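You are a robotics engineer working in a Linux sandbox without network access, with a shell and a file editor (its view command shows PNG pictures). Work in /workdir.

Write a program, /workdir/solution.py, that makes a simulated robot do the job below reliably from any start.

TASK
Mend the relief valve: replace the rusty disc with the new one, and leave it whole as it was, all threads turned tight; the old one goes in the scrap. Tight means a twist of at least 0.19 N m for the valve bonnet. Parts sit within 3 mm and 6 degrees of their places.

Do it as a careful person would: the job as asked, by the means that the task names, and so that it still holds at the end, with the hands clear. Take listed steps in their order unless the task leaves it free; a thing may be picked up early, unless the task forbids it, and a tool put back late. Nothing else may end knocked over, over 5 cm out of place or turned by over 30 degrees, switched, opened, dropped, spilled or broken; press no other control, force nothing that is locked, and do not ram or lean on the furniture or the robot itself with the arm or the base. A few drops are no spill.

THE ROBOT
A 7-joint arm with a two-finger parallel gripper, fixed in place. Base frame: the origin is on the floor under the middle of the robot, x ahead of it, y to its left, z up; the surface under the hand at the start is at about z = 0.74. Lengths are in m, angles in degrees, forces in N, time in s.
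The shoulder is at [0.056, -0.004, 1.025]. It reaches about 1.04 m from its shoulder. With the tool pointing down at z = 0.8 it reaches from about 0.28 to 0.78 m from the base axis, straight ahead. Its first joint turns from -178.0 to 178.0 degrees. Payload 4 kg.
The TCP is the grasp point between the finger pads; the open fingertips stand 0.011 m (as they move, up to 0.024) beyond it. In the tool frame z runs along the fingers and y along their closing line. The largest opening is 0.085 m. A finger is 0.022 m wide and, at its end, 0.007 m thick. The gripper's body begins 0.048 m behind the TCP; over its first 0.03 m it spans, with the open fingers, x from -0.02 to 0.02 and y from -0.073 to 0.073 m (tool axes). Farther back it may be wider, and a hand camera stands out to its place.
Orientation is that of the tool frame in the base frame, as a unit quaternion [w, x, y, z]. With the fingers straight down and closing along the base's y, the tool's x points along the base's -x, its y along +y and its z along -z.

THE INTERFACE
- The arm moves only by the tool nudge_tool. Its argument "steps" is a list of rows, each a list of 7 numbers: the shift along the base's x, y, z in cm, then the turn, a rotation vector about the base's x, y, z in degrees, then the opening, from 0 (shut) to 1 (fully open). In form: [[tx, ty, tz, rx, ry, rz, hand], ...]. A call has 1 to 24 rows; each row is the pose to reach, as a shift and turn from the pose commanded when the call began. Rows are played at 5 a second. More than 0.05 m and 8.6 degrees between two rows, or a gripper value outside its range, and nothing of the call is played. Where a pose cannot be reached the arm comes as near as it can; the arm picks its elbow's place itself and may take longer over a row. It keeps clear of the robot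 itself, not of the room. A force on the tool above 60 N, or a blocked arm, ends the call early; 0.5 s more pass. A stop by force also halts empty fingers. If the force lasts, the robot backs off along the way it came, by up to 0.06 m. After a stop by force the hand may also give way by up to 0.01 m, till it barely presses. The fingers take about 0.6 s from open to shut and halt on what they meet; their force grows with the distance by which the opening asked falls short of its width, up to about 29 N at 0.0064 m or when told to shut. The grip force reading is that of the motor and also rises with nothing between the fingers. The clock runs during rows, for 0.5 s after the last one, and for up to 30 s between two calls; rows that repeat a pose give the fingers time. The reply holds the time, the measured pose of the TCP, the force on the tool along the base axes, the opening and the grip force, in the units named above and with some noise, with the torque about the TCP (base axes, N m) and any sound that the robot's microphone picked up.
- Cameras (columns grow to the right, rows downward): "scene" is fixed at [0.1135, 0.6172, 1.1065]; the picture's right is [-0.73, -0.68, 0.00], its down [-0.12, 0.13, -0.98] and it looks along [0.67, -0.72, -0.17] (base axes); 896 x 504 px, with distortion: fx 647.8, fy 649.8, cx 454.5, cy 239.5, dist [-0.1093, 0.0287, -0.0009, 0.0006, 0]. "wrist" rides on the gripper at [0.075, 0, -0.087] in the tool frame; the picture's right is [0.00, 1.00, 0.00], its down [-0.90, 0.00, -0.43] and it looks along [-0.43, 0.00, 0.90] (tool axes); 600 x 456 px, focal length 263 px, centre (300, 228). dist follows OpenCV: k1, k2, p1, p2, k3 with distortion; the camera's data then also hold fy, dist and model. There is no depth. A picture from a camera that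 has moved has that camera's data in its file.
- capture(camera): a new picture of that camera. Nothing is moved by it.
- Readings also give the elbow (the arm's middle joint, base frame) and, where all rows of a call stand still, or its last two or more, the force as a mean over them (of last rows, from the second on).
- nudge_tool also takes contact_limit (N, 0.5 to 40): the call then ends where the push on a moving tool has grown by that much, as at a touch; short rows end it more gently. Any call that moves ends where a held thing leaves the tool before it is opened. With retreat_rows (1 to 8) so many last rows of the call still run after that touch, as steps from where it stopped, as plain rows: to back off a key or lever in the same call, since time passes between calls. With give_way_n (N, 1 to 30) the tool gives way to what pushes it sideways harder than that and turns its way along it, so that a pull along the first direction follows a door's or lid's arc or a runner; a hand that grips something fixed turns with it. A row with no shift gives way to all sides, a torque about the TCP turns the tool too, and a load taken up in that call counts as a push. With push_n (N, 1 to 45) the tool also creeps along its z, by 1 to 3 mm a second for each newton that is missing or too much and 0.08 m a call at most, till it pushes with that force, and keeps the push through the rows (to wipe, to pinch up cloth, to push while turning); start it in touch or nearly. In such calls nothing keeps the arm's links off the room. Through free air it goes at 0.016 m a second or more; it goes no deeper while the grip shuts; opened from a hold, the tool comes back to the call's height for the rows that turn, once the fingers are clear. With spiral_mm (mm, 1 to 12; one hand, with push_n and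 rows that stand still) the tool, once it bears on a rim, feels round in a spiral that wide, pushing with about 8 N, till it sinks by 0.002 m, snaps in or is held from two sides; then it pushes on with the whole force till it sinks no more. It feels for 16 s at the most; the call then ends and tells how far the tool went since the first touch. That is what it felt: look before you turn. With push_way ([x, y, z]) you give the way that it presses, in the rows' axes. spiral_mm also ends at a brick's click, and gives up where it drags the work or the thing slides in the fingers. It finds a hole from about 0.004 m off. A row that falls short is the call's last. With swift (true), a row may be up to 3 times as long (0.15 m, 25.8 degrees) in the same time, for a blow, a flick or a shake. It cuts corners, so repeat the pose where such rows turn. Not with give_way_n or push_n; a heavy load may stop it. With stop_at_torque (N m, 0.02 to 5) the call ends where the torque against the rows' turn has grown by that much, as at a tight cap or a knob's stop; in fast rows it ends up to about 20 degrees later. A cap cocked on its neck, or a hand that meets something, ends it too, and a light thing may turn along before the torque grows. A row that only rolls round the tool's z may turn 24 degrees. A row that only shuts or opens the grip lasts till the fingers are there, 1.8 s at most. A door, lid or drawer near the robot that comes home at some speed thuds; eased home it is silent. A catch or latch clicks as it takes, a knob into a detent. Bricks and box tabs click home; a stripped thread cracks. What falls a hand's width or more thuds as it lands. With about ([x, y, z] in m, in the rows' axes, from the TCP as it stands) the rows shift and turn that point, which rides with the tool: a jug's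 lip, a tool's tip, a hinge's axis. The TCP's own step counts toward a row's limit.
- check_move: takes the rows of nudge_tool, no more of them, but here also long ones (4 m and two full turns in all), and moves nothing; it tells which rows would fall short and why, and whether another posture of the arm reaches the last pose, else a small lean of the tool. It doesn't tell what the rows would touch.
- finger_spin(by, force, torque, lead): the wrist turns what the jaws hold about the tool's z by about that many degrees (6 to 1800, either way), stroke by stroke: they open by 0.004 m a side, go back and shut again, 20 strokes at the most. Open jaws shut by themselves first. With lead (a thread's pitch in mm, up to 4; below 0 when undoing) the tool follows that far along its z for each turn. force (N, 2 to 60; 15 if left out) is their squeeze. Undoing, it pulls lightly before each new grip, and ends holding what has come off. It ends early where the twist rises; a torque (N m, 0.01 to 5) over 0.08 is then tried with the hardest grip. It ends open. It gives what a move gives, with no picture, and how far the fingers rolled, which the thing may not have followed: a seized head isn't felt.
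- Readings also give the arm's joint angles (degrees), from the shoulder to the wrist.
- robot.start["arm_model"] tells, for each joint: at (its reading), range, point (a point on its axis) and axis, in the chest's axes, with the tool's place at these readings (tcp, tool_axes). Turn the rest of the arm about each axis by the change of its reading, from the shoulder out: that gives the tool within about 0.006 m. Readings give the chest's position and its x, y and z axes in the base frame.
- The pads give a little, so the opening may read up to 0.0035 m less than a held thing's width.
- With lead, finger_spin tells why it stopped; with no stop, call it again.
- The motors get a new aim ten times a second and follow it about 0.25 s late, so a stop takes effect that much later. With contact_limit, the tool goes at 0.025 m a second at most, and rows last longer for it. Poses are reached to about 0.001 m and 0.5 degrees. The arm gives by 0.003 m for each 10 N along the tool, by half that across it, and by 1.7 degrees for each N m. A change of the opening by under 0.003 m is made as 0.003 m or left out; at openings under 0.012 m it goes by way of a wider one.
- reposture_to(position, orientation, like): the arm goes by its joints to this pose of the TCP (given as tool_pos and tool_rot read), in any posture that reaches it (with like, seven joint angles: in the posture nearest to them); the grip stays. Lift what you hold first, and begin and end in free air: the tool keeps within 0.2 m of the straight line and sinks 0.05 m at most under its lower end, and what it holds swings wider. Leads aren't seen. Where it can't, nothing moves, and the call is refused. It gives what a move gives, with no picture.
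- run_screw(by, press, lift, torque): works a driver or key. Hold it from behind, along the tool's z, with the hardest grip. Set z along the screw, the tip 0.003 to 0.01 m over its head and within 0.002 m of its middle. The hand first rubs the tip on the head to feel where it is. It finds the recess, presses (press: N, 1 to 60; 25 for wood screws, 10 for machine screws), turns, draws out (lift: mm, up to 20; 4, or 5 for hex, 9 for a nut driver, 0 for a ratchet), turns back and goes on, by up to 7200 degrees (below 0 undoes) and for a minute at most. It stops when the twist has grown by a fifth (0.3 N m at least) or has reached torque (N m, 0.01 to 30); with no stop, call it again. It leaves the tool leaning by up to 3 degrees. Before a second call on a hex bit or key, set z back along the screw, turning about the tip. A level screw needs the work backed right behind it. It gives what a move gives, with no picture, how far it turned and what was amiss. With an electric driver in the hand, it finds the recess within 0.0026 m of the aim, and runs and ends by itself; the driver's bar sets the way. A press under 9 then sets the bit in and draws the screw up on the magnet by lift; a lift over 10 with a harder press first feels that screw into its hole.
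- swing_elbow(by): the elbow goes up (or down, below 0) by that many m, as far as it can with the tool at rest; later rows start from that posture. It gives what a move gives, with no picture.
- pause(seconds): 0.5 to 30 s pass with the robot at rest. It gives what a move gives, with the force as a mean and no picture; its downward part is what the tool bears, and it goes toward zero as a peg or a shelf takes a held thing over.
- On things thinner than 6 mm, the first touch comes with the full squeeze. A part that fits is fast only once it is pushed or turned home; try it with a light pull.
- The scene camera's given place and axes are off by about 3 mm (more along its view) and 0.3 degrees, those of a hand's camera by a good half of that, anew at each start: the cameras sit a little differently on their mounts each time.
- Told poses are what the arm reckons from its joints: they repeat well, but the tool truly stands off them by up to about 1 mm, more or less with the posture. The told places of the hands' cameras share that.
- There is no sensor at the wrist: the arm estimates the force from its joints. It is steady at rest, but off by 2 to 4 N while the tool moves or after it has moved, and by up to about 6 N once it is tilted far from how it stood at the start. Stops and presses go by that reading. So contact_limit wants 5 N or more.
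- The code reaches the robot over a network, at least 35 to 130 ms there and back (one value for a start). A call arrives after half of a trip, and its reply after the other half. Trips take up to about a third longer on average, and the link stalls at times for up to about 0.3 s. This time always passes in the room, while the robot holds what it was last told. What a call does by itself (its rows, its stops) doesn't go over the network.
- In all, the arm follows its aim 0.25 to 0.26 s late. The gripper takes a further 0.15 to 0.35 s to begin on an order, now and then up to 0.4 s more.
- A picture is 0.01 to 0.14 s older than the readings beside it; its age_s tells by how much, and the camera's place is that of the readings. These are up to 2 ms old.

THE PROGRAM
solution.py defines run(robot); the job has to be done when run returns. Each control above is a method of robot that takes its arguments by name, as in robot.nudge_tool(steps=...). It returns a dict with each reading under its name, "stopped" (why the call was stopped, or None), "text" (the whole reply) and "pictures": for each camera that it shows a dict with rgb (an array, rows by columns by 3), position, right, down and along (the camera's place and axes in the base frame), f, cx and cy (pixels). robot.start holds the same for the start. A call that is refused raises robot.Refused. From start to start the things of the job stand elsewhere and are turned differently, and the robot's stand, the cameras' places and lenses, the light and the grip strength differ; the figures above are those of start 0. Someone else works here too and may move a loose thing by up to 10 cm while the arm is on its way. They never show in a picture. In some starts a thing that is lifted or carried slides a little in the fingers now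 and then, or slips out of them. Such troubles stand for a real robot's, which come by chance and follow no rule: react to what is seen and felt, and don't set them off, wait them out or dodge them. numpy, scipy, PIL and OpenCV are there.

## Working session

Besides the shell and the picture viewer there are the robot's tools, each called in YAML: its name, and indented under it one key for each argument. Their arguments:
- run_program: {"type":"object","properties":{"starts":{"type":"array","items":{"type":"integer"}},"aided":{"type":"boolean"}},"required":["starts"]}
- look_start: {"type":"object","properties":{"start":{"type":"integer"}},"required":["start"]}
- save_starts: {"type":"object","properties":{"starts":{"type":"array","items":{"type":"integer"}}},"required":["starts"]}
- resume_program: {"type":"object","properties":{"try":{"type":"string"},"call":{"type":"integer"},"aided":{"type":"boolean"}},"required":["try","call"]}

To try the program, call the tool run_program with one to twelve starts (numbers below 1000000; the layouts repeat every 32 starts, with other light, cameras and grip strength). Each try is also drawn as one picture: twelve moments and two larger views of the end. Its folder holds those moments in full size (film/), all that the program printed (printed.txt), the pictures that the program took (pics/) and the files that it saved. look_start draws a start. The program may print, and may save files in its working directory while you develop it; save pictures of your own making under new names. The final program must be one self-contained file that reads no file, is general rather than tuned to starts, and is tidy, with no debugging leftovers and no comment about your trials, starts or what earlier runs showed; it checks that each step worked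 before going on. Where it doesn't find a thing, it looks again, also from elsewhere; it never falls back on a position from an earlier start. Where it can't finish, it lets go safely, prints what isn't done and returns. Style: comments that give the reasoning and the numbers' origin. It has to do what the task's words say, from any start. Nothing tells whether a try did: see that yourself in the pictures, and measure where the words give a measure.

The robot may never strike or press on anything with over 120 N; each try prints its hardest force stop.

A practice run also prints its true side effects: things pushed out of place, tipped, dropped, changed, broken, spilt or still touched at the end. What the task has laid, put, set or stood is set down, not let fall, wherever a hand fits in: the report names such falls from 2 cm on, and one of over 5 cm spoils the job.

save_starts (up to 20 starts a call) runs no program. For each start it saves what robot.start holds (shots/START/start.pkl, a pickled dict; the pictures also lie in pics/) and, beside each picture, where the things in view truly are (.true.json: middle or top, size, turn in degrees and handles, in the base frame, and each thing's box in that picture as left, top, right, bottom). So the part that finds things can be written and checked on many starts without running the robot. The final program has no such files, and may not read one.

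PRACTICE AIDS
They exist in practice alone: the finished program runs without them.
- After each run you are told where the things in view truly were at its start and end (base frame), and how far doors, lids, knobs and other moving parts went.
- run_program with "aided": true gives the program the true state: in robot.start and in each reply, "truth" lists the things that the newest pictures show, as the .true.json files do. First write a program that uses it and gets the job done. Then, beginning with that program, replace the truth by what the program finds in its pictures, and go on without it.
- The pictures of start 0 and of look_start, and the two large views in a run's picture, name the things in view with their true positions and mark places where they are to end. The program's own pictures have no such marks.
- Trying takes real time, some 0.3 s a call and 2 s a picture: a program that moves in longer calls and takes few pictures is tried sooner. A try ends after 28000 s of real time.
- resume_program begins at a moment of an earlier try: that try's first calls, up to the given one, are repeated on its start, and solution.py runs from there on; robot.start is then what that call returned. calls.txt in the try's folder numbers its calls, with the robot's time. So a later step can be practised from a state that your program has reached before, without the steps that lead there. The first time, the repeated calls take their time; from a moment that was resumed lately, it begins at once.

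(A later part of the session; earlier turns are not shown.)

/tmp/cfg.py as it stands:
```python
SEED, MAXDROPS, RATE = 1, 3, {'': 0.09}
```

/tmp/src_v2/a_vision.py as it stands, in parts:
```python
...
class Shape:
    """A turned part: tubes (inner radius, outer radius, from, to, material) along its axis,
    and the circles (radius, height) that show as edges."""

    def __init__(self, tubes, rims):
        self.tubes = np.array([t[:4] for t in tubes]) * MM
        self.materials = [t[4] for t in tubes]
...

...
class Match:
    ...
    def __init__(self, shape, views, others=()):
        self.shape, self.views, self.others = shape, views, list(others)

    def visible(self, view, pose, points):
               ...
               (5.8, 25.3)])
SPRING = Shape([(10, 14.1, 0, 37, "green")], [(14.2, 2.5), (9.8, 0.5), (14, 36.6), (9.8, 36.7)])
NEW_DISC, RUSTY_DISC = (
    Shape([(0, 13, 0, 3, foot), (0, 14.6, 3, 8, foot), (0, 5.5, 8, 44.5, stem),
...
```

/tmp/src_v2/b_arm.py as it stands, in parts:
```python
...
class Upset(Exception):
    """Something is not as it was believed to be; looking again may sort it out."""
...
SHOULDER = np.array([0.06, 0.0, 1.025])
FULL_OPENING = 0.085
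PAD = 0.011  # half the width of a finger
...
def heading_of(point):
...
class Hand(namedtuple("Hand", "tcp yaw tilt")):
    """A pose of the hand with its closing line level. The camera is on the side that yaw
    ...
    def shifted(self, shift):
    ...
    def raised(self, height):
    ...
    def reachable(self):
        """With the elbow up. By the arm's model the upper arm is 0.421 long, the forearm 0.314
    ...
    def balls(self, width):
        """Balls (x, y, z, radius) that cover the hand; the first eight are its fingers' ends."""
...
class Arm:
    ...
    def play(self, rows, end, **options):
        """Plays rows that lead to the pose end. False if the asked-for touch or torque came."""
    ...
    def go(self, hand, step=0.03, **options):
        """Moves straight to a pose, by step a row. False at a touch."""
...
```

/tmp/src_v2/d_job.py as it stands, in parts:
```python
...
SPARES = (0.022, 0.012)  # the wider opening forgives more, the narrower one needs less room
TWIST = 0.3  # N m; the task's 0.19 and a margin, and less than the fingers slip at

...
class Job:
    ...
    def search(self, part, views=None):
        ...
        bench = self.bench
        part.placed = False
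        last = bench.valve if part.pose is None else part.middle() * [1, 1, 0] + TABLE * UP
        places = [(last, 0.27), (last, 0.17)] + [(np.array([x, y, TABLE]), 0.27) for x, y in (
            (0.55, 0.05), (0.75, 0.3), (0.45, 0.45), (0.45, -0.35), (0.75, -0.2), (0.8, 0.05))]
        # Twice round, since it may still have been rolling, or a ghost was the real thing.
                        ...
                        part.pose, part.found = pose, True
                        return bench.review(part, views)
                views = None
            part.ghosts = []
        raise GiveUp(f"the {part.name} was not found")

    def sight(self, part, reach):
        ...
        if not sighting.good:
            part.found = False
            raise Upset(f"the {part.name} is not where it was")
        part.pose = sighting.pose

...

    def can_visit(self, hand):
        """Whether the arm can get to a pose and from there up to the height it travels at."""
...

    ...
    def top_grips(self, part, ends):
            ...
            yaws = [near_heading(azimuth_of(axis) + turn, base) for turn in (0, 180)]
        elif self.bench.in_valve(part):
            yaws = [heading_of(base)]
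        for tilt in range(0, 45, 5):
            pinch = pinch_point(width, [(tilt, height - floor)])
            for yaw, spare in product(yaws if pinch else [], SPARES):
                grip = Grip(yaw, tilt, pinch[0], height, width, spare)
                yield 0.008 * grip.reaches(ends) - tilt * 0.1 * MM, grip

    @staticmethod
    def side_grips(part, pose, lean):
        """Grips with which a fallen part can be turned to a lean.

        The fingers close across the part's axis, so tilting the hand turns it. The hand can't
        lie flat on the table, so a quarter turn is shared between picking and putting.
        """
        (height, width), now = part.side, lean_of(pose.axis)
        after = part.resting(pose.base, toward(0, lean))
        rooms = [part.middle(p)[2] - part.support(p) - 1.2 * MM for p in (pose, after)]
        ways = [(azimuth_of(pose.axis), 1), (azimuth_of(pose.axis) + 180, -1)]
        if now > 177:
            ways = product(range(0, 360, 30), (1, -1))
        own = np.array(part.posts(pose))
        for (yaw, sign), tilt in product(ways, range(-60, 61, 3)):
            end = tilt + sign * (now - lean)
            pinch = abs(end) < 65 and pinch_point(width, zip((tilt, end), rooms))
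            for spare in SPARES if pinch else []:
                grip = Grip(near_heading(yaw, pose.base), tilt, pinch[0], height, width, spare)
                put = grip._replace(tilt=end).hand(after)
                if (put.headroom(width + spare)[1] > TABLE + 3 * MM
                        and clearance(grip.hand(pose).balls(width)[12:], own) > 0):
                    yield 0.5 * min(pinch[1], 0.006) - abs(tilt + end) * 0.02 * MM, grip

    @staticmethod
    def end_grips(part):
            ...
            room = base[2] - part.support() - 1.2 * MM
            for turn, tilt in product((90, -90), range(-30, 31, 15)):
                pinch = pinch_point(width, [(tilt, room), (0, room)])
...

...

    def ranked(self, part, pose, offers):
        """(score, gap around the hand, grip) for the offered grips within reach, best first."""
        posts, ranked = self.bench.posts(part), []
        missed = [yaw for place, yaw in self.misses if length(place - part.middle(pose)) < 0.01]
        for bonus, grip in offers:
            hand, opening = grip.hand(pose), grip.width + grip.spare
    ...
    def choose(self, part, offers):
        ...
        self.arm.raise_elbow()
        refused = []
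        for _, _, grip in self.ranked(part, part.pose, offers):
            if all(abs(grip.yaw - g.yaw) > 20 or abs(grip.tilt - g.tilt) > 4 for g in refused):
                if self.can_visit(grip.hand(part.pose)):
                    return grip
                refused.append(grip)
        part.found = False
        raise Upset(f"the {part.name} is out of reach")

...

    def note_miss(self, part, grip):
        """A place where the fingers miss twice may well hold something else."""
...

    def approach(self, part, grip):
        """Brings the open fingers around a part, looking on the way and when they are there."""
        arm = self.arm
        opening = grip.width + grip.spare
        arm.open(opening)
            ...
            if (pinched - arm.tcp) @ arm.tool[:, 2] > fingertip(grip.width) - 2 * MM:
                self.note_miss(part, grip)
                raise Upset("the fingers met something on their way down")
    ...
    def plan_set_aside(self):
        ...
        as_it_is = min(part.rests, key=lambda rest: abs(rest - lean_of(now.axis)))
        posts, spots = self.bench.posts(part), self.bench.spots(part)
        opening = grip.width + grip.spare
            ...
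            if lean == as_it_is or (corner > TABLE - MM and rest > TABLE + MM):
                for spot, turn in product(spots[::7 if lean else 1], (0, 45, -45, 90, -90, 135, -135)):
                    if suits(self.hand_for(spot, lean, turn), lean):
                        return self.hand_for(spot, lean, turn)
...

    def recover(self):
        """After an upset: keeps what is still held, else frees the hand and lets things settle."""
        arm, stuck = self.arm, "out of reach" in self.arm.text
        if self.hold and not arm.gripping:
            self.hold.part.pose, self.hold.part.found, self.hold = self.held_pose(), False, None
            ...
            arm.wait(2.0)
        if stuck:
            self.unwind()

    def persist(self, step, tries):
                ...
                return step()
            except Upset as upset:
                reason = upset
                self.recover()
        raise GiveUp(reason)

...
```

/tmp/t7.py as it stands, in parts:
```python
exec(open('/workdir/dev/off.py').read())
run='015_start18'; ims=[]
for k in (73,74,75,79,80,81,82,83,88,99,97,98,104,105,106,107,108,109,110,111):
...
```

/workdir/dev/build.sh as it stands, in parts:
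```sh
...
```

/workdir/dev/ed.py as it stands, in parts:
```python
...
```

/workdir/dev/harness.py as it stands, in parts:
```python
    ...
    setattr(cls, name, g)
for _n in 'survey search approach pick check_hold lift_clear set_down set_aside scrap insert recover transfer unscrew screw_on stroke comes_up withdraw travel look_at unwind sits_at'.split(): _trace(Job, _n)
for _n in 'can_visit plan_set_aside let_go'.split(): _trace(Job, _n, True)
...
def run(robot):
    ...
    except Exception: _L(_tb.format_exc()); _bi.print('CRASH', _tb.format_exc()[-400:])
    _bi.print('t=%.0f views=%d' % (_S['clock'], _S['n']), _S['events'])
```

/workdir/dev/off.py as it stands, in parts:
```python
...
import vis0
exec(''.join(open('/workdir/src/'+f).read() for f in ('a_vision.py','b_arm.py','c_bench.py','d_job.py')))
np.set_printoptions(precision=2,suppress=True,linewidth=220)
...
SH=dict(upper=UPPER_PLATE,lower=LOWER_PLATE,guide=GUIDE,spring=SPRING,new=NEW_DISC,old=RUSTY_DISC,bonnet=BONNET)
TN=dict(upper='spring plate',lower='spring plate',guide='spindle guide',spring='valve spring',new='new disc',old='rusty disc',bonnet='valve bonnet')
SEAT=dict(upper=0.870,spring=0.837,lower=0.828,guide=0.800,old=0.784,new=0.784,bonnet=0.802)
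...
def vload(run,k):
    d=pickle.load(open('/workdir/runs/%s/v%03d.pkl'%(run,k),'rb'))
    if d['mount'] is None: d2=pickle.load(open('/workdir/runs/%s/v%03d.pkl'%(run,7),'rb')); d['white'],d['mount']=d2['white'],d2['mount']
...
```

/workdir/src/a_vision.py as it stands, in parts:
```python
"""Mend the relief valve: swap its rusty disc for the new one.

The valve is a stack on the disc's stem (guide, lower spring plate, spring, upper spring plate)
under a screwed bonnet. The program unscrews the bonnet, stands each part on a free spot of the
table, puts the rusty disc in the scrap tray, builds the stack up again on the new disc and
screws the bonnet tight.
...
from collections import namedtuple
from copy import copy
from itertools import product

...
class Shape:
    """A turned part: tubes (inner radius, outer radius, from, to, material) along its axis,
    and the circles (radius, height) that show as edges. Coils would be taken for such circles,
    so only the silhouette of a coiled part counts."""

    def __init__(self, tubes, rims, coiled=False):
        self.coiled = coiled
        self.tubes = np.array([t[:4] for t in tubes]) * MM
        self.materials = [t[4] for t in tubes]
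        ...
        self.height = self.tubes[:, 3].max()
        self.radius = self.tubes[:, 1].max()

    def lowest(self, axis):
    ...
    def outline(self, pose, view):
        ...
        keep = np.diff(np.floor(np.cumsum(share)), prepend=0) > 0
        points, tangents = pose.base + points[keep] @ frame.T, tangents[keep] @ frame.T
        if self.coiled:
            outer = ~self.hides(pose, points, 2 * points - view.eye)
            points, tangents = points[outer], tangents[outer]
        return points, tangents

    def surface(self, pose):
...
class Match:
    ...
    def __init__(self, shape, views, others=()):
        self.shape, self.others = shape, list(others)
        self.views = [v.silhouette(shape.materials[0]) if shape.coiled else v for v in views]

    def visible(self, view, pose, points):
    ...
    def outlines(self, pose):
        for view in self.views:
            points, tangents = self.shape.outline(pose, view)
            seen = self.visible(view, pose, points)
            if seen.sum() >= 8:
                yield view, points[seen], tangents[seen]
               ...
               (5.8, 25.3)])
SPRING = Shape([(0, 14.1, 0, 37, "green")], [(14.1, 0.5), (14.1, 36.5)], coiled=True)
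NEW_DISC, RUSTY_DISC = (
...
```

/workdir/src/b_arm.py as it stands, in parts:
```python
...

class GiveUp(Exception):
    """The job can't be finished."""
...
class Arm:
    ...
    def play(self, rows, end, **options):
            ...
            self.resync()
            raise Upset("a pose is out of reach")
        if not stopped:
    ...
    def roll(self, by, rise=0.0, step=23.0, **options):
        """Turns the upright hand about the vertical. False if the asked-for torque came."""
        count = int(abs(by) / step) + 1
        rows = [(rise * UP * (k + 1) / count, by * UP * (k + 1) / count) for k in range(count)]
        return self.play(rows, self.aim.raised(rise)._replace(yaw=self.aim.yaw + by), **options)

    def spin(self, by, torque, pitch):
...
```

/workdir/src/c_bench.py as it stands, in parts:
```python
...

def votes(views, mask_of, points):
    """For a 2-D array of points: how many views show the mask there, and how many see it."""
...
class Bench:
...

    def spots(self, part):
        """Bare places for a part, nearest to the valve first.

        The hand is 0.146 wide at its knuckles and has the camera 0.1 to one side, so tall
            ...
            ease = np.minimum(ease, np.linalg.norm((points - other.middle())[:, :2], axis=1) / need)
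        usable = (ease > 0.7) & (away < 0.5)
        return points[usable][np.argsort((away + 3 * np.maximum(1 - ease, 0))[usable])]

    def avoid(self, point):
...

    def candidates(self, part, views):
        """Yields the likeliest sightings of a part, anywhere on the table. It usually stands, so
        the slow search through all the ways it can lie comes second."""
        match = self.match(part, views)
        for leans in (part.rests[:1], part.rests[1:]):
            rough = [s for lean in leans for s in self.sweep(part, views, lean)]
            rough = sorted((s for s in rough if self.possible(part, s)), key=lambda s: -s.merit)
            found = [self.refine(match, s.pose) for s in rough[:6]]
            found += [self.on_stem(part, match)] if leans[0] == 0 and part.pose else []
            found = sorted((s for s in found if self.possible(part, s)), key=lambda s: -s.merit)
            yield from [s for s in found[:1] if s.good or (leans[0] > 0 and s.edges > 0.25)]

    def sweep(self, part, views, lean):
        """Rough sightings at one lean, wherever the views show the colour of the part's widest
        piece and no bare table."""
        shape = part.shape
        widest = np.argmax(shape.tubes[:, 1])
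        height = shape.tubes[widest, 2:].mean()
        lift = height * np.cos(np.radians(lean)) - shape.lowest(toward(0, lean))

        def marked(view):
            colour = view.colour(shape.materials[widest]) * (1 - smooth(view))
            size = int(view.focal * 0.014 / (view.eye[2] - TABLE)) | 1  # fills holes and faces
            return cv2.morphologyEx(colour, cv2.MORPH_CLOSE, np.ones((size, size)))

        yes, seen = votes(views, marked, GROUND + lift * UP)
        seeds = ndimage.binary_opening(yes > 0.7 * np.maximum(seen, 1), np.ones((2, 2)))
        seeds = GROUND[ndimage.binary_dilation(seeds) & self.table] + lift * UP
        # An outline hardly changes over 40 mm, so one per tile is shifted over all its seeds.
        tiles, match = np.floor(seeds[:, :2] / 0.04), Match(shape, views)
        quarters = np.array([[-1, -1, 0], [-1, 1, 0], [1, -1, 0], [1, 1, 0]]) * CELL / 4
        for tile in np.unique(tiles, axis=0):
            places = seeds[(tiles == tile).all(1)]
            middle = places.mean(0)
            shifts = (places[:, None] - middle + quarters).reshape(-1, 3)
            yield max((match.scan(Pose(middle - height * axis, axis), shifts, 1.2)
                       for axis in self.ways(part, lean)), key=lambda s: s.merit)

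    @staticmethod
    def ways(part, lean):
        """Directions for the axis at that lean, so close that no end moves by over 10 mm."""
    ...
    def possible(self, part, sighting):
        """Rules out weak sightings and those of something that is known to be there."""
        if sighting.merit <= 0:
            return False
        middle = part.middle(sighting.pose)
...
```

View /tmp/a.png

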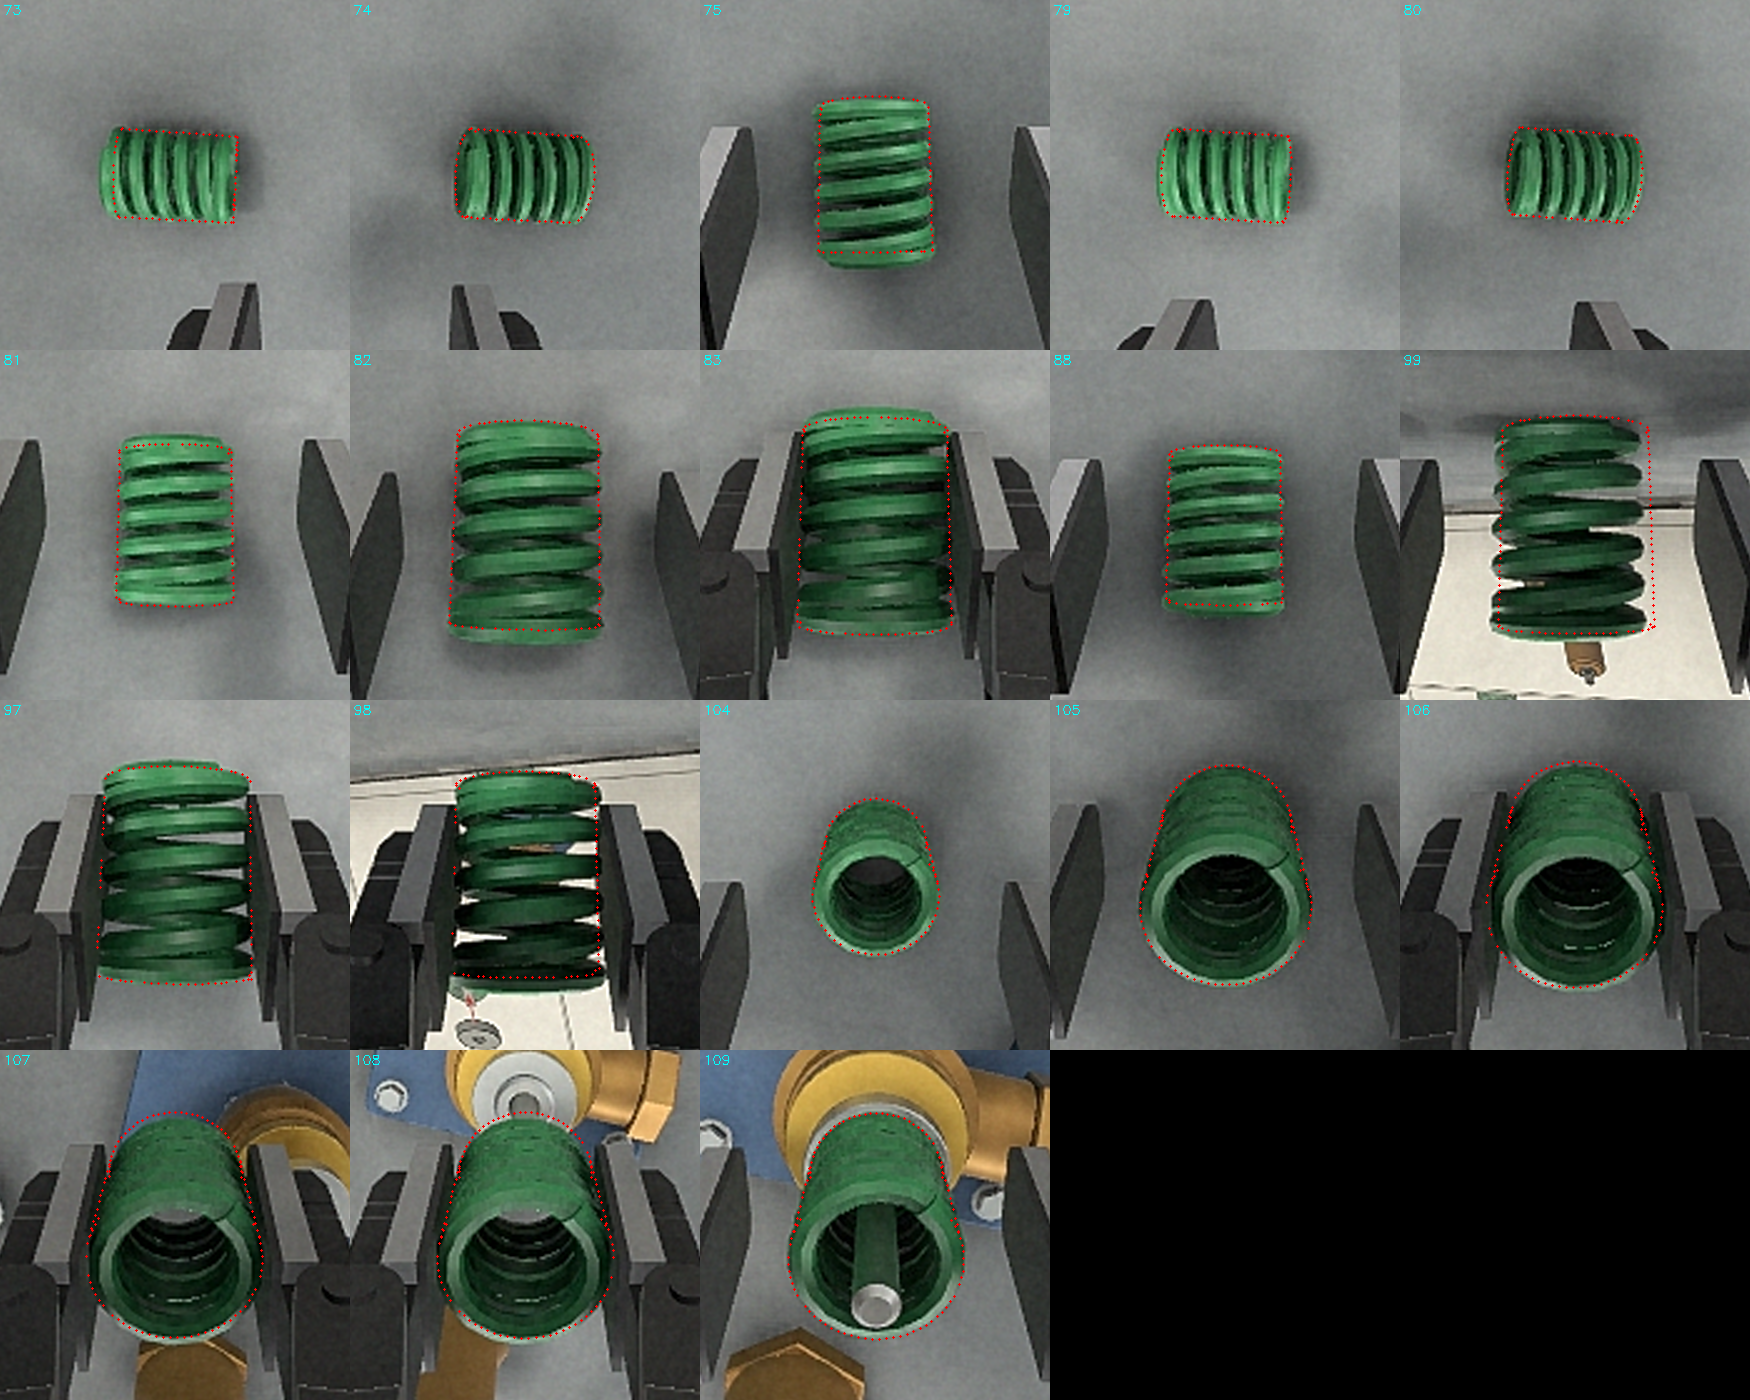

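```bash
cd /workdir; cp src/a_vision.py /tmp/a_mask.py; python3 - <<'E'
exec(open('/workdir/dev/ed.py').read())
between(A,'''        self.take_edges(np.dstack''','''    def place(self, mount):''','''        channels = np.dstack([(r + g + b) / 3, 0.8 * (r - b), g - (r + b) / 2])
        channels = cv2.GaussianBlur(channels, (0, 0), 0.7)
        self.gx = cv2.Sobel(channels, -1, 1, 0, scale=1 / 8)
        self.gy = cv2.Sobel(channels, -1, 0, 1, scale=1 / 8)
        # An edge counts half when it is 2.5 times as steep as this picture's grain.
        self.faint = 2.5 * float(np.median(np.linalg.norm(self.gx[:260], axis=2))) + 0.008
        self.maps = {}

    def silhouette(self, name):
        """The same view without the edges inside a material. Gaps in it of up to 15 px, which
        is 5 mm at the fingers, count as inside."""
        if (name, "silhouette") not in self.maps:
            disk = cv2.getStructuringElement(cv2.MORPH_ELLIPSE, (17, 17))
            mask = cv2.morphologyEx(self.colour(name), cv2.MORPH_CLOSE, disk)
            keep = 1 - cv2.erode(mask, np.ones((5, 5)))[..., None]
            view = self.maps[name, "silhouette"] = copy(self)
            view.gx, view.gy, view.maps = self.gx * keep, self.gy * keep, {name: mask}
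        return self.maps[name, "silhouette"]

''')
E
cat > /tmp/t8.py <<'E'
import sys
src=open('/workdir/dev/off.py').read()
if sys.argv[1]!='new': src=src.replace("open('/workdir/src/'+f).read() for f in ('a_vision.py',","open(f if f[0]=='/' else '/workdir/src/'+f).read() for f in ('%s',"%sys.argv[1])
exec(src)
R={}
for run in ['014_start5','014_start12','014_start14','014_start15','014_start16','015_start13','015_start18','015_start20','015_start21']:
    txt=open('runs/%s/log.txt'%run).read()
    for k in sorted(set(map(int,re.findall(r'fit \[v(\d+)\]',txt)))):
        d=pickle.load(open('runs/%s/v%03d.pkl'%(run,k),'rb'))
        line=re.findall(r'fit \[v%d\] S\(P\(\[([^\]]*)\] lean ([\d.]+) az ([-\d]+)'%k,txt)
        if not line: continue
        po=Pose(np.array(list(map(float,line[0][0].split()))),toward(float(line[0][2]),float(line[0][1])))
        b=None
        for name in ('spring','upper spring plate','lower spring plate','spindle guide','new disc','rusty disc','bonnet'):
            q=d['parts'][name][0]; h=d['hold']
            held=h and h[0]==name
            if held or (not h and q and length(q[0]-po.base)<0.004): break
        else: continue
        v=vload(run,k); b=bench_at(run,k); p=[p for p in b.parts if p.name==name][0]; m=b.match(p,[v])
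        s=m.fit(m.scan(po,lattice((4,4,0),0.6)).pose,SLIDING)
        if s.pose is None: continue
        tn=dict([('spring','valve spring'),('upper spring plate','spring plate'),('lower spring plate','spring plate'),('bonnet','valve bonnet')]).get(name,name)
        mid=s.pose.base+p.shape.height/2*s.pose.axis
        T=[np.array(t['centre']) for t in d['truth'] if t['name']==tn]
        if not T: continue
        e=min((mid-t for t in T),key=length)*1e3
        R.setdefault((name,'lying' if lean_of(po.axis)>20 else 'up'),[]).append((s.edges,s.colour,s.count,*e[:2],*((s.pose.base-po.base)[:2]*1e3)))
for k,o in sorted(R.items()):
    o=np.array(o); print(k,len(o),'e',np.quantile(o[:,0],[0,.05,.5]),'c',np.quantile(o[:,1],[0,.05]),'n',o[:,2].min(),'vs old: mean',o[:,5:].mean(0),'q95',np.quantile(np.abs(o[:,5:]),.95,axis=0),'truth sd',o[:,3:5].std(0))
E
(python3 /tmp/t8.py new > /tmp/o1 2>&1 &  python3 /tmp/t8.py /tmp/src_v2/a_vision.py > /tmp/o2 2>&1; wait); echo new; cat /tmp/o1; echo old; cat /tmp/o2; python3 /tmp/t7.py | tr '\n' ';'
```

```text
new
('bonnet', 'up') 70 e [0.47 0.49 0.54] c [0.83 0.85] n 272.0 vs old: mean [0.02 0.  ] q95 [0.12 0.08] truth sd [0.45 0.59]
('lower spring plate', 'up') 42 e [0.36 0.47 0.54] c [0.78 0.81] n 161.0 vs old: mean [0.05 0.01] q95 [0.05 0.07] truth sd [0.55 0.62]
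('new disc', 'up') 21 e [0.59 0.62 0.69] c [0.78 0.78] n 70.0 vs old: mean [-0.01  0.01] q95 [0.09 0.07] truth sd [0.51 0.52]
('rusty disc', 'up') 31 e [0.55 0.55 0.63] c [0.84 0.86] n 89.0 vs old: mean [-0.01  0.01] q95 [0.13 0.06] truth sd [0.54 0.49]
('spindle guide', 'up') 54 e [0.51 0.57 0.66] c [0.96 0.97] n 140.0 vs old: mean [ 0.   -0.01] q95 [0.06 0.06] truth sd [0.45 0.35]
('spring', 'lying') 15 e [0.22 0.24 0.39] c [0.81 0.88] n 82.0 vs old: mean [-0.25 -1.06] q95 [0.75 2.05] truth sd [0.43 0.77]
('spring', 'up') 53 e [0.18 0.32 0.49] c [0.72 0.93] n 73.0 vs old: mean [-0.12 -0.18] q95 [1.05 1.22] truth sd [1.1  1.49]
('upper spring plate', 'lying') 9 e [0.43 0.44 0.54] c [0.99 0.99] n 113.0 vs old: mean [ 0.03 -0.03] q95 [0.11 0.12] truth sd [0.73 1.2 ]
('upper spring plate', 'up') 97 e [0.21 0.5  0.58] c [0.91 0.96] n 113.0 vs old: mean [ 0.02 -0.  ] q95 [0.08 0.11] truth sd [0.53 0.56]
old
('bonnet', 'up') 70 e [0.47 0.49 0.54] c [0.83 0.85] n 209.0 vs old: mean [0.01 0.  ] q95 [0.1  0.08] truth sd [0.45 0.6 ]
('lower spring plate', 'up') 42 e [0.35 0.46 0.54] c [0.78 0.81] n 161.0 vs old: mean [0.05 0.01] q95 [0.05 0.05] truth sd [0.55 0.62]
('new disc', 'up') 21 e [0.6  0.6  0.68] c [0.78 0.78] n 49.0 vs old: mean [-0.01  0.01] q95 [0.07 0.07] truth sd [0.51 0.53]
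('rusty disc', 'up') 31 e [0.52 0.55 0.63] c [0.83 0.86] n 67.0 vs old: mean [0.02 0.01] q95 [0.12 0.05] truth sd [0.56 0.5 ]
('spindle guide', 'up') 54 e [0.51 0.57 0.66] c [0.96 0.97] n 122.0 vs old: mean [ 0.01 -0.01] q95 [0.06 0.06] truth sd [0.44 0.35]
('spring', 'lying') 15 e [0.23 0.29 0.35] c [0.7  0.71] n 116.0 vs old: mean [-0.02  0.  ] q95 [0.1  0.09] truth sd [0.65 1.13]
('spring', 'up') 53 e [0.39 0.4  0.52] c [0.44 0.64] n 115.0 vs old: mean [ 0.03 -0.03] q95 [0.22 0.13] truth sd [0.69 1.24]
('upper spring plate', 'lying') 9 e [0.44 0.44 0.53] c [0.96 0.97] n 119.0 vs old: mean [-0.   -0.01] q95 [0.07 0.08] truth sd [0.73 1.19]
('upper spring plate', 'up') 97 e [0.21 0.5  0.58] c [0.91 0.96] n 114.0 vs old: mean [ 0.02 -0.  ] q95 [0.08 0.11] truth sd [0.53 0.56]
73 [532. -33. 747.] l83 az82 e0.39 c0.87 n69 m1.4;74 [533. -35. 747.] l83 az82 e0.47 c1.00 n69 m2.2;75 [535. -33. 747.] l83 az83 e0.27 c1.00 n83 m0.6;79 [538.   4. 752.] l90 az-96 e0.51 c0.99 n66 m2.5;80 [539.   3. 752.] l90 az-97 e0.46 c0.86 n67 m1.9;81 [539.   2. 752.] l90 az-96 e0.40 c0.95 n82 m1.7;82 [539.   4. 752.] l90 az-96 e0.32 c0.94 n106 m1.2;83 [538.   4. 752.] l90 az-95 e0.27 c1.00 n102 m0.7;88 [531. -35. 751.] l90 az85 e0.24 c1.00 n83 m0.4;99 [750. 271. 740.] l0 az136 e0.28 c0.80 n109 m0.6;97 [535.   3. 783.] l90 az-95 e0.43 c0.95 n83 m2.0;98 [755. 268. 780.] l0 az-134 e0.27 c0.98 n81 m0.6;104 [750. 271. 740.] l0 az-158 e0.73 c1.00 n81 m4.8;105 [750. 271. 740.] l0 az-74 e0.63 c1.00 n107 m4.5;106 [750. 271. 740.] l0 az-69 e0.41 c1.00 n110 m2.2;107 [707. 196. 896.] l0 az98 e0.49 c1.00 n109 m3.0;108 [680. 149. 896.] l0 az61 e0.45 c1.00 n109 m2.6;109 [681. 149. 837.] l0 az28 e0.63 c0.88 n111 m4.0;110 none;111 none;
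```

```bash
cd /workdir; cp /tmp/a_mask.py src/a_vision.py; python3 - <<'E'
exec(open('/workdir/dev/ed.py').read())
sub(A,'''        points, tangents = pose.base + points[keep] @ frame.T, tangents[keep] @ frame.T
        if self.coiled:
            outer = ~self.hides(pose, points, 2 * points - view.eye)
            points, tangents = points[outer], tangents[outer]
        return points, tangents
''','''        return pose.base + points[keep] @ frame.T, tangents[keep] @ frame.T
''')
sub(A,'''    and the circles (radius, height) that show as edges. Coils would be taken for such circles,
    so only the silhouette of a coiled part counts."""

    def __init__(self, tubes, rims, coiled=False):
        self.coiled = coiled
''','''    and the circles (radius, height) that show as edges."""

    def __init__(self, tubes, rims):
''')
sub(A,'''        self.shape, self.others = shape, list(others)
        self.views = [v.silhouette(shape.materials[0]) if shape.coiled else v for v in views]
''','''        self.shape, self.views, self.others = shape, views, list(others)
''')
sub(A,'''SPRING = Shape([(0, 14.1, 0, 37, "green")], [(14.1, 0.5), (14.1, 36.5)], coiled=True)''',
'''SPRING = Shape([(10, 14.1, 0, 37, "green")], [(14.2, 2.5), (9.8, 0.5), (14, 36.6), (9.8, 36.7)])
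SPRING_HULL = Shape([(0, 14.1, 0, 37, "green")], [(14.1, 0.5), (14.1, 36.5)])''')
sub(A,'''            points, tangents = self.shape.outline(pose, view)
            seen = self.visible(view, pose, points)
''','''            # From the side any coil of the spring could pass for its end, so there only its
            # silhouette counts: the points that don't have the spring behind them.
            coils = self.shape is SPRING and abs(unit(view.eye - pose.base) @ pose.axis) < 0.7
            points, tangents = (SPRING_HULL if coils else self.shape).outline(pose, view)
            seen = self.visible(view, pose, points)
            if coils:
                seen &= ~SPRING_HULL.hides(pose, points, 2 * points - view.eye)
                seen &= ~SPRING_HULL.hides(pose, points, view.eye)
                view = view.silhouette("green")
''')
between(C,'''    def candidates(self, part, views):''','''        shape = part.shape
        widest''','''    def candidates(self, part, views):
        """Yields sightings of a part that are worth a close look, the likeliest first."""
        match = self.match(part, views)

        def best_of(sightings, count):
            sightings = sorted(sightings, key=lambda s: -s.merit)
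            return islice((s for s in sightings if self.possible(part, s)), count)

        if part.pose:
            yield from (s for s in best_of([self.on_stem(part, match)], 1) if s.good)
            # From afar a small part's outline is faint, so whatever of its colour has turned
            # up on the bare table is looked at, beginning near its last place.
            labels, count = ndimage.label(self.fresh(part, views))
            blobs = sorted((labels == k + 1 for k in range(count)),
                           key=lambda blob: length(GROUND[blob].mean(0) - part.middle()))
            for blob in blobs[:4]:
                area = ndimage.binary_dilation(blob, iterations=3)
                rough = [s for lean in part.rests for s in self.sweep(part, views, lean, area)]
                yield from best_of(rough, 1)
        # It usually stands, so the slow search through all the ways it can lie comes last.
        for leans, least in ((part.rests[:1], 0.33), (part.rests[1:], 0.25)):
            rough = [s for lean in leans for s in self.sweep(part, views, lean, self.table)]
            found = [self.refine(match, s.pose) for s in best_of(rough, 6)]
            yield from best_of([s for s in found if s.edges > least and s.colour > 0.45], 2)

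    def fresh(self, part, views):
        """Where the table was bare, and now has something on it that no other part explains."""
        hulls = [other.points(other.pose) for other in self.others(part)]
        hulls += [self.valve + np.vstack([ring(0.06, z, 12) for z in (0, BODY.height)])]
        middle, yaw = self.tray
        hulls += [middle + np.array([x * toward(yaw) + y * toward(yaw + 90) + z * UP for x, y, z in
                                     product(*np.outer(TRAY_SIZE, [-0.5, 0.5]), (0, 0.026))])]
        yes = seen = 0
        for view in views:
            known = np.zeros(view.size[::-1], np.float32)
            for hull in hulls:
                corners = np.clip(view.pixels(hull), -1000, 1000).astype(np.int32)
                cv2.fillConvexPoly(known, cv2.convexHull(corners), 1.0)
            free = 1 - cv2.dilate(known, np.ones((11, 11)))
            yes = yes + votes([view], lambda _: free * marked(view, part), GROUND + 0.01 * UP)[0]
            seen = seen + votes([view], lambda _: free, GROUND + 0.01 * UP)[0]
        fresh = (yes > 0.7 * np.maximum(seen, 1)) & (self.room > 2 * CELL)
        return ndimage.binary_opening(fresh, np.ones((2, 2)))

    def sweep(self, part, views, lean, area):
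        """Rough sightings at one lean, wherever in the area the views show the part's colour."""
''')
between(C,'''
        def marked(view):''','''        # An outline hardly''','''        yes, seen = votes(views, lambda view: marked(view, part), GROUND + lift * UP)
        seeds = ndimage.binary_opening(yes > 0.7 * np.maximum(seen, 1), np.ones((2, 2)))
        seeds = GROUND[ndimage.binary_dilation(seeds) & area] + lift * UP
''')
sub(C,'''        widest = np.argmax(shape.tubes[:, 1])
        height = shape.tubes[widest, 2:].mean()
''','''        height = shape.tubes[shape.widest, 2:].mean()
''')
sub(A,'''        self.radius = self.tubes[:, 1].max()
''','''        self.radius, self.widest = self.tubes[:, 1].max(), self.tubes[:, 1].argmax()
''')
sub(C,'''def votes(views''','''def marked(view, part):
    """1 where a view has the colour of the part's widest piece and no bare table."""
    colour = view.colour(part.shape.materials[part.shape.widest]) * (1 - smooth(view))
    size = int(view.focal * 0.014 / (view.eye[2] - TABLE)) | 1  # fills holes and plain faces
    return cv2.morphologyEx(colour, cv2.MORPH_CLOSE, np.ones((size, size)))


def votes(views''')
sub(C,'''        if sighting.merit <= 0:
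            return False''','''        if sighting.pose is None:
            return False''')
sub(C,'"""Rules out weak sightings and those of something that is known to be there."""','"""Rules out sightings of something that is known to be there."""')
sub(A,'from itertools import product','from itertools import islice, product')
sub(D,'''                        return bench.review(part, views)
''','''                        return bench.review(part, views)
                    part.ghosts.append(part.middle(sighting.pose))
''')
sub(D,'''        part.placed = False
        last =''','''        part.placed = False
        self.rise_clear()
        self.arm.open(FULL_OPENING)  # the fingers hide least so
        last =''')
sub(D,'''    def can_visit(self, hand):''','''    def rise_clear(self):
        self.arm.go(self.route(self.arm.aim)[0])

    def can_visit(self, hand):''')
E
cat > /tmp/t9.py <<'E'
exec(open('/workdir/dev/off.py').read())
TNM={'spring':'valve spring','upper spring plate':'spring plate','lower spring plate':'spring plate','bonnet':'valve bonnet'}
for run in sys.argv[1:]:
    L=open('runs/%s/log.txt'%run).read().split('\n'); cases=[]; name=None
    for l in L:
        m=re.search(r'> search (.*)',l)
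        if m: name=m.group(1).split(' [')[0] if '[' not in m.group(1) else None
        m=re.search(r'< look_at = \[v(\d+), v(\d+)\]',l)
        if m and name: cases.append((name,int(m.group(1)),int(m.group(2)))); name=None
    for name,k1,k2 in cases[:6]:
        vs=[vload(run,k) for k in (k1,k2)]; b=bench_at(run,k1); p=[p for p in b.parts if p.name==name][0]
        T=[t for v in vs for t in v.truth if t['name']==TNM.get(name,name)]
        T=[t for t in T if not any(length(o.pose.base+o.shape.height/2*o.pose.axis-t['centre'])<0.006 for o in b.others(p))]
        t0=time.time(); out=[]
        for s in b.candidates(p,vs):
            err=min([length(s.pose.base+p.shape.height/2*s.pose.axis-t['centre']) for t in T]+[1])
            out.append('%.0f(e%.2f)'%(err*1e3,s.edges))
            if err<0.014: break
            p.ghosts.append(p.middle(s.pose))
        print(run,name,k1,T and (T[0]['centre'],T[0]['tilt']),out,'%.1fs'%(time.time()-t0),flush=True)
E
(python3 /tmp/t9.py 014_start14 014_start16 015_start13 015_start17 015_start18 > /tmp/o1 2>&1 &  python3 /tmp/t9.py 015_start20 015_start21 015_start22 > /tmp/o2 2>&1; wait); cat /tmp/o1 /tmp/o2
```

```text
014_start14 lower spring plate 60 ([0.57, -0.007, 0.747], 0) ['1(e0.58)'] 2.2s
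014_start16 spring 25 ([0.638, 0.221, 0.754], 90) ['3(e0.46)'] 1.9s
014_start16 spindle guide 64 [] ['1000(e0.36)', '1000(e0.65)', '1000(e0.61)', '1000(e0.98)', '1000(e0.27)', '1000(e0.25)'] 14.2s
015_start13 rusty disc 46 ([0.689, -0.209, 0.796], 0) ['3(e0.69)'] 3.0s
015_start13 spindle guide 73 ([0.458, 0.181, 0.753], 0) ['1(e0.70)'] 4.2s
015_start13 spindle guide 80 ([0.466, 0.182, 0.753], 0) ['2(e0.65)'] 2.4s
015_start17 bonnet 13 ([0.646, 0.416, 0.764], 95) ['196(e0.39)', '1(e0.53)'] 6.3s
015_start17 bonnet 24 ([0.583, 0.155, 0.764], 95) ['166(e0.51)', '1(e0.45)'] 9.7s
015_start17 bonnet 34 ([0.756, 0.536, 0.764], 95) [] 10.6s
015_start17 bonnet 52 ([0.756, 0.536, 0.764], 95) ['2(e0.52)'] 12.8s
015_start17 bonnet 56 ([0.756, 0.536, 0.764], 95) ['284(e0.60)', '2(e0.53)'] 8.4s
015_start17 bonnet 62 ([0.756, 0.536, 0.764], 95) ['295(e0.62)', '2(e0.52)'] 4.3s
015_start18 spring 26 [] ['1000(e0.69)'] 5.5s
015_start18 spring 71 [] ['1000(e0.46)', '1000(e0.31)'] 4.5s
015_start18 spring 77 [] ['1000(e0.51)'] 4.5s
015_start18 spring 84 [] ['1000(e0.54)'] 3.0s
015_start18 spring 90 [] ['1000(e0.50)'] 2.8s
015_start18 spring 100 [] ['1000(e0.69)'] 3.7s
015_start20 bonnet 13 ([0.68, 0.153, 0.8], 0) ['114(e0.36)', '2(e0.59)'] 5.1s
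015_start20 lower spring plate 33 [] ['1000(e0.56)', '1000(e0.32)', '1000(e0.36)', '1000(e0.41)', '1000(e0.40)', '1000(e0.37)'] 6.0s
015_start20 spindle guide 40 [] ['1000(e0.56)', '1000(e0.50)', '1000(e0.34)', '1000(e0.35)', '1000(e0.36)'] 9.2s
015_start20 spindle guide 49 [] ['1000(e0.36)', '1000(e0.64)', '1000(e0.49)', '1000(e0.36)'] 13.8s
015_start20 spindle guide 83 ([0.509, 0.016, 0.753], 0) ['186(e0.39)', '0(e0.49)'] 4.0s
015_start20 lower spring plate 87 ([0.508, -0.104, 0.747], 0) ['1(e0.59)'] 3.6s
015_start21 spindle guide 36 [] ['1000(e0.57)', '1000(e0.45)', '1000(e0.42)', '1000(e0.38)'] 10.3s
015_start21 upper spring plate 81 ([0.694, 0.228, 0.747], 0) ['1(e0.62)'] 1.8s
015_start21 upper spring plate 90 ([0.583, -0.053, 0.756], 90) ['9(e0.39)'] 2.5s
015_start22 lower spring plate 30 [] ['1000(e0.60)', '1000(e0.43)', '1000(e0.46)', '1000(e0.35)', '1000(e0.39)'] 17.8s
015_start22 lower spring plate 37 [] ['1000(e0.61)', '1000(e0.46)', '1000(e0.48)', '1000(e0.39)', '1000(e0.33)'] 6.5s
015_start22 upper spring plate 93 ([0.56, -0.142, 0.747], 180) ['1(e0.61)'] 2.5s
015_start22 upper spring plate 100 ([0.479, -0.017, 0.747], 0) ['274(e0.31)', '30(e0.34)', '309(e0.53)', '187(e0.46)'] 8.0s
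015_start22 upper spring plate 123 ([0.606, 0.179, 0.756], 90) ['10(e0.27)'] 3.2s
015_start22 upper spring plate 160 ([0.606, 0.179, 0.756], 90) ['5(e0.29)'] 3.6s
```

```bash
cd /workdir; python3 - <<'E'
exec(open('/workdir/dev/ed.py').read())
sub(C,'''            yield from (s for s in best_of([self.on_stem(part, match)], 1) if s.good)
''','')
sub(C,'''                yield from best_of(rough, 1)
''','''                yield from best_of(rough, 1)
            yield from (s for s in best_of([self.on_stem(part, match)], 1) if s.good)
''')
sub(C,'''    def spots(self, part):
        """Bare places for a part, nearest to the valve first.
''','''    def spots(self, part, here):
        """Bare places for a part that is now here, those with the shortest ways there and back
        to the valve first. Beyond 0.62 m the hand has to tilt, and what rolls gets out of reach.
''')
sub(C,'''        usable = (ease > 0.7) & (away < 0.5)
        return points[usable][np.argsort((away + 3 * np.maximum(1 - ease, 0))[usable])]
''','''        cost = (away + 1.5 * np.linalg.norm((points - here)[:, :2], axis=1)
                + 2 * np.maximum(np.linalg.norm((points - SHOULDER)[:, :2], axis=1) - 0.62, 0)
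                + 6 * np.maximum(1 - ease, 0))
        usable = (ease > 0.7) & (away < 0.5)
        return points[usable][np.argsort(cost[usable])]
''')
sub(D,'self.bench.spots(part)','self.bench.spots(part, part.middle(now))')
sub(D,'''                for spot, turn in product(spots[::7 if lean else 1], (0, 45, -45, 90, -90, 135, -135)):
''','''                for spot, turn in product(spots[::7 if lean else 1], TURNS):
''')
sub(D,'''TWIST = 0.3 ''','''TURNS = (0, 45, -45, 90, -90, 135, -135)  # ways to face, counted from the most usual one
TWIST = 0.3 ''')
sub(D,'product((90, -90), range(-30, 31, 15))','product((90, -90), range(-30, 46, 15))')
# out of reach as an exception of its own
sub(B,'''class GiveUp(Exception):''','''class OutOfReach(Upset):
    """A move has fallen short."""


class GiveUp(Exception):''')
sub(B,'raise Upset("a pose is out of reach")','raise OutOfReach("a pose is out of reach")')
sub(B,'''        """Turns the upright hand about the vertical. False if the asked-for torque came."""''','''        """Turns the upright hand about the vertical, as far as the last joint allows."""''')
sub(B,'''        return self.play(rows, self.aim.raised(rise)._replace(yaw=self.aim.yaw + by), **options)
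''','''        with suppress(OutOfReach):
            self.play(rows, self.aim.raised(rise)._replace(yaw=self.aim.yaw + by), **options)
''')
sub(A,'from copy import copy\n','from contextlib import suppress\nfrom copy import copy\n')
sub(D,'''        arm, stuck = self.arm, "out of reach" in self.arm.text
''','''        arm = self.arm
''')
sub(D,'def recover(self):','def recover(self, upset):')
sub(D,'''        if stuck:
''','''        if isinstance(upset, OutOfReach):
''')
sub(D,'''            except Upset as upset:
                reason = upset
                self.recover()
''','''            except (Upset, self.arm.robot.Refused) as upset:
                reason = upset
                with suppress(Upset):
                    self.recover(upset)
''')
sub(D,'''        part.found = False
        raise Upset(f"the {part.name} is out of reach")
''','''        if self.bench.in_valve(part):
            raise OutOfReach(f"the {part.name} is out of reach")
        self.rake(part)
        raise Upset(f"the {part.name} can't be gripped where it lies")

    def rake(self, part):
        """Shifts a part with the shut fingers, towards the robot if they can get behind it.
        A long one is caught by its thin end, which swings it into line with the arm."""
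        arm, bench, (base, axis) = self.arm, self.bench, part.pose
        long = part.shape.height > 0.05
        point = base + (part.shape.height - 0.012) * axis if long else part.middle()
        others, own = bench.posts(part), np.array(part.posts())
        part.found = False
        for turn, behind, tilt in product(TURNS, np.arange(0.02, 0.09, 0.01), range(0, 60, 5)):
            way = toward(heading_of(point) + 180 + turn)
            hand = Hand(np.zeros(3), heading_of(point), tilt)
            corner = hand.axes @ [-PAD * (tilt > 0), 0, fingertip(0)]
            start = point - behind * way
            start[2] = part.support() + 2 * MM
            hand = hand.shifted(start - corner)
            stroke = (behind + 0.05) * way
            if (hand.reachable() and clearance(hand.balls(0), own) > 2 * MM
                    and all(clearance(hand.shifted(share * stroke).balls(0), others) > 2 * MM
                            for share in (0, 0.5, 1)) and self.can_visit(hand)):
                self.travel(hand.raised(0.07))
                arm.open(0)
                if not arm.feel(-0.07 * UP, 0.005):
                    arm.go(arm.aim.raised(MM))
                arm.feel(stroke, 0.005)
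                arm.go(arm.aim.shifted(-0.005 * way))
                return
        raise OutOfReach(f"the {part.name} is out of reach")
''')
sub(D,'''        refused = []
        for _, _, grip in self.ranked(part, part.pose, offers):
''','''        refused = []
        ranked = self.ranked(part, part.pose, offers)
        # Where fingers have missed twice, or there is no room for them, the part is shifted.
        if not self.bench.in_valve(part):
            misses = len(self.misses_at(part.middle()))
            ranked = [entry for entry in ranked if entry[1] > -4 * MM and misses % 3 < 2]
        for _, _, grip in ranked:
''')
sub(D,'''        missed = [yaw for place, yaw in self.misses if length(place - part.middle(pose)) < 0.01]
''','''        missed = self.misses_at(part.middle(pose))
''')
sub(D,'''    def ranked(self, part, pose, offers):''','''    def misses_at(self, point):
        return [yaw for place, yaw in self.misses if length(place - point) < 0.01]

    def ranked(self, part, pose, offers):''')
between(D,'''    def note_miss(self''','''    def approach(self''','''    def note_miss(self, part, yaw):
        """What can neither be gripped nor shifted may well be something else."""
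        self.misses.append((part.middle(), yaw))
        if len(self.misses_at(part.middle())) % 3 == 0:
            part.ghosts.append(part.middle())
        part.found = False

''')
s=open(D).read().replace('self.note_miss(part, grip)','self.note_miss(part, grip.yaw)'); open(D,'w').write(s)
sub(D,'''        part.found = False
        for turn, behind''','''        self.note_miss(part, heading_of(point))
        for turn, behind''')
E
sed -i "s/'survey search approach/'rake survey search approach/" dev/harness.py
cat > /tmp/t10.py <<'E'
exec(open('/workdir/dev/off.py').read())
for run in ['015_start17','015_start22','014_start15']:
    b=survey_of(run); P=GROUND[b.table]; print(run,P.min(0),P.max(0), [ (round(y,2),round(P[abs(P[:,1]-y)<0.01][:,0].min(),2)) for y in (-0.4,-0.2,0,0.2,0.4)])
print(fingertip(0),fingertip(0.012))
E
python3 /tmp/t10.py
```

```text
015_start17 [ 0.19 -0.64  0.74] [1.11 0.76 0.74] [(-0.4, np.float64(0.27)), (-0.2, np.float64(0.26)), (0, np.float64(0.25)), (0.2, np.float64(0.26)), (0.4, np.float64(0.26))]
015_start22 [ 0.19 -0.72  0.74] [1.06 0.7  0.74] [(-0.4, np.float64(0.26)), (-0.2, np.float64(0.26)), (0, np.float64(0.26)), (0.2, np.float64(0.26)), (0.4, np.float64(0.26))]
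014_start15 [ 0.25 -0.45  0.74] [1.11 0.76 0.74] [(-0.4, np.float64(0.27)), (-0.2, np.float64(0.26)), (0, np.float64(0.25)), (0.2, np.float64(0.26)), (0.4, np.float64(0.26))]
0.023983330883073552 0.0243
```

```bash
cd /workdir; python3 - <<'E'
exec(open('/workdir/dev/ed.py').read())
sub(D,'''                self.travel(hand.raised(0.07))
                arm.open(0)
''','''                arm.open(0)
                self.travel(hand.raised(0.07))
''')
E
echo "SEED, MAXDROPS, RATE = 2, 7, {'': 0.10, 'bonnet': 0.25, 'new disc': 0.2, 'rusty disc': 0.2}" > /tmp/cfg.py; sed -i "s/_S\['clock'\], _S\['n'\]), _S\['events'\])/_S['clock'], _S['n']), '; '.join(_S['events'][:28]).replace('the ', '').replace('stopped in row', 'SLIP').replace(': held thing left tool', ''))/" dev/harness.py; dev/build.sh dev/harness.py dev/drops.py /tmp/cfg.py
```

```text
1986 solution.py
```

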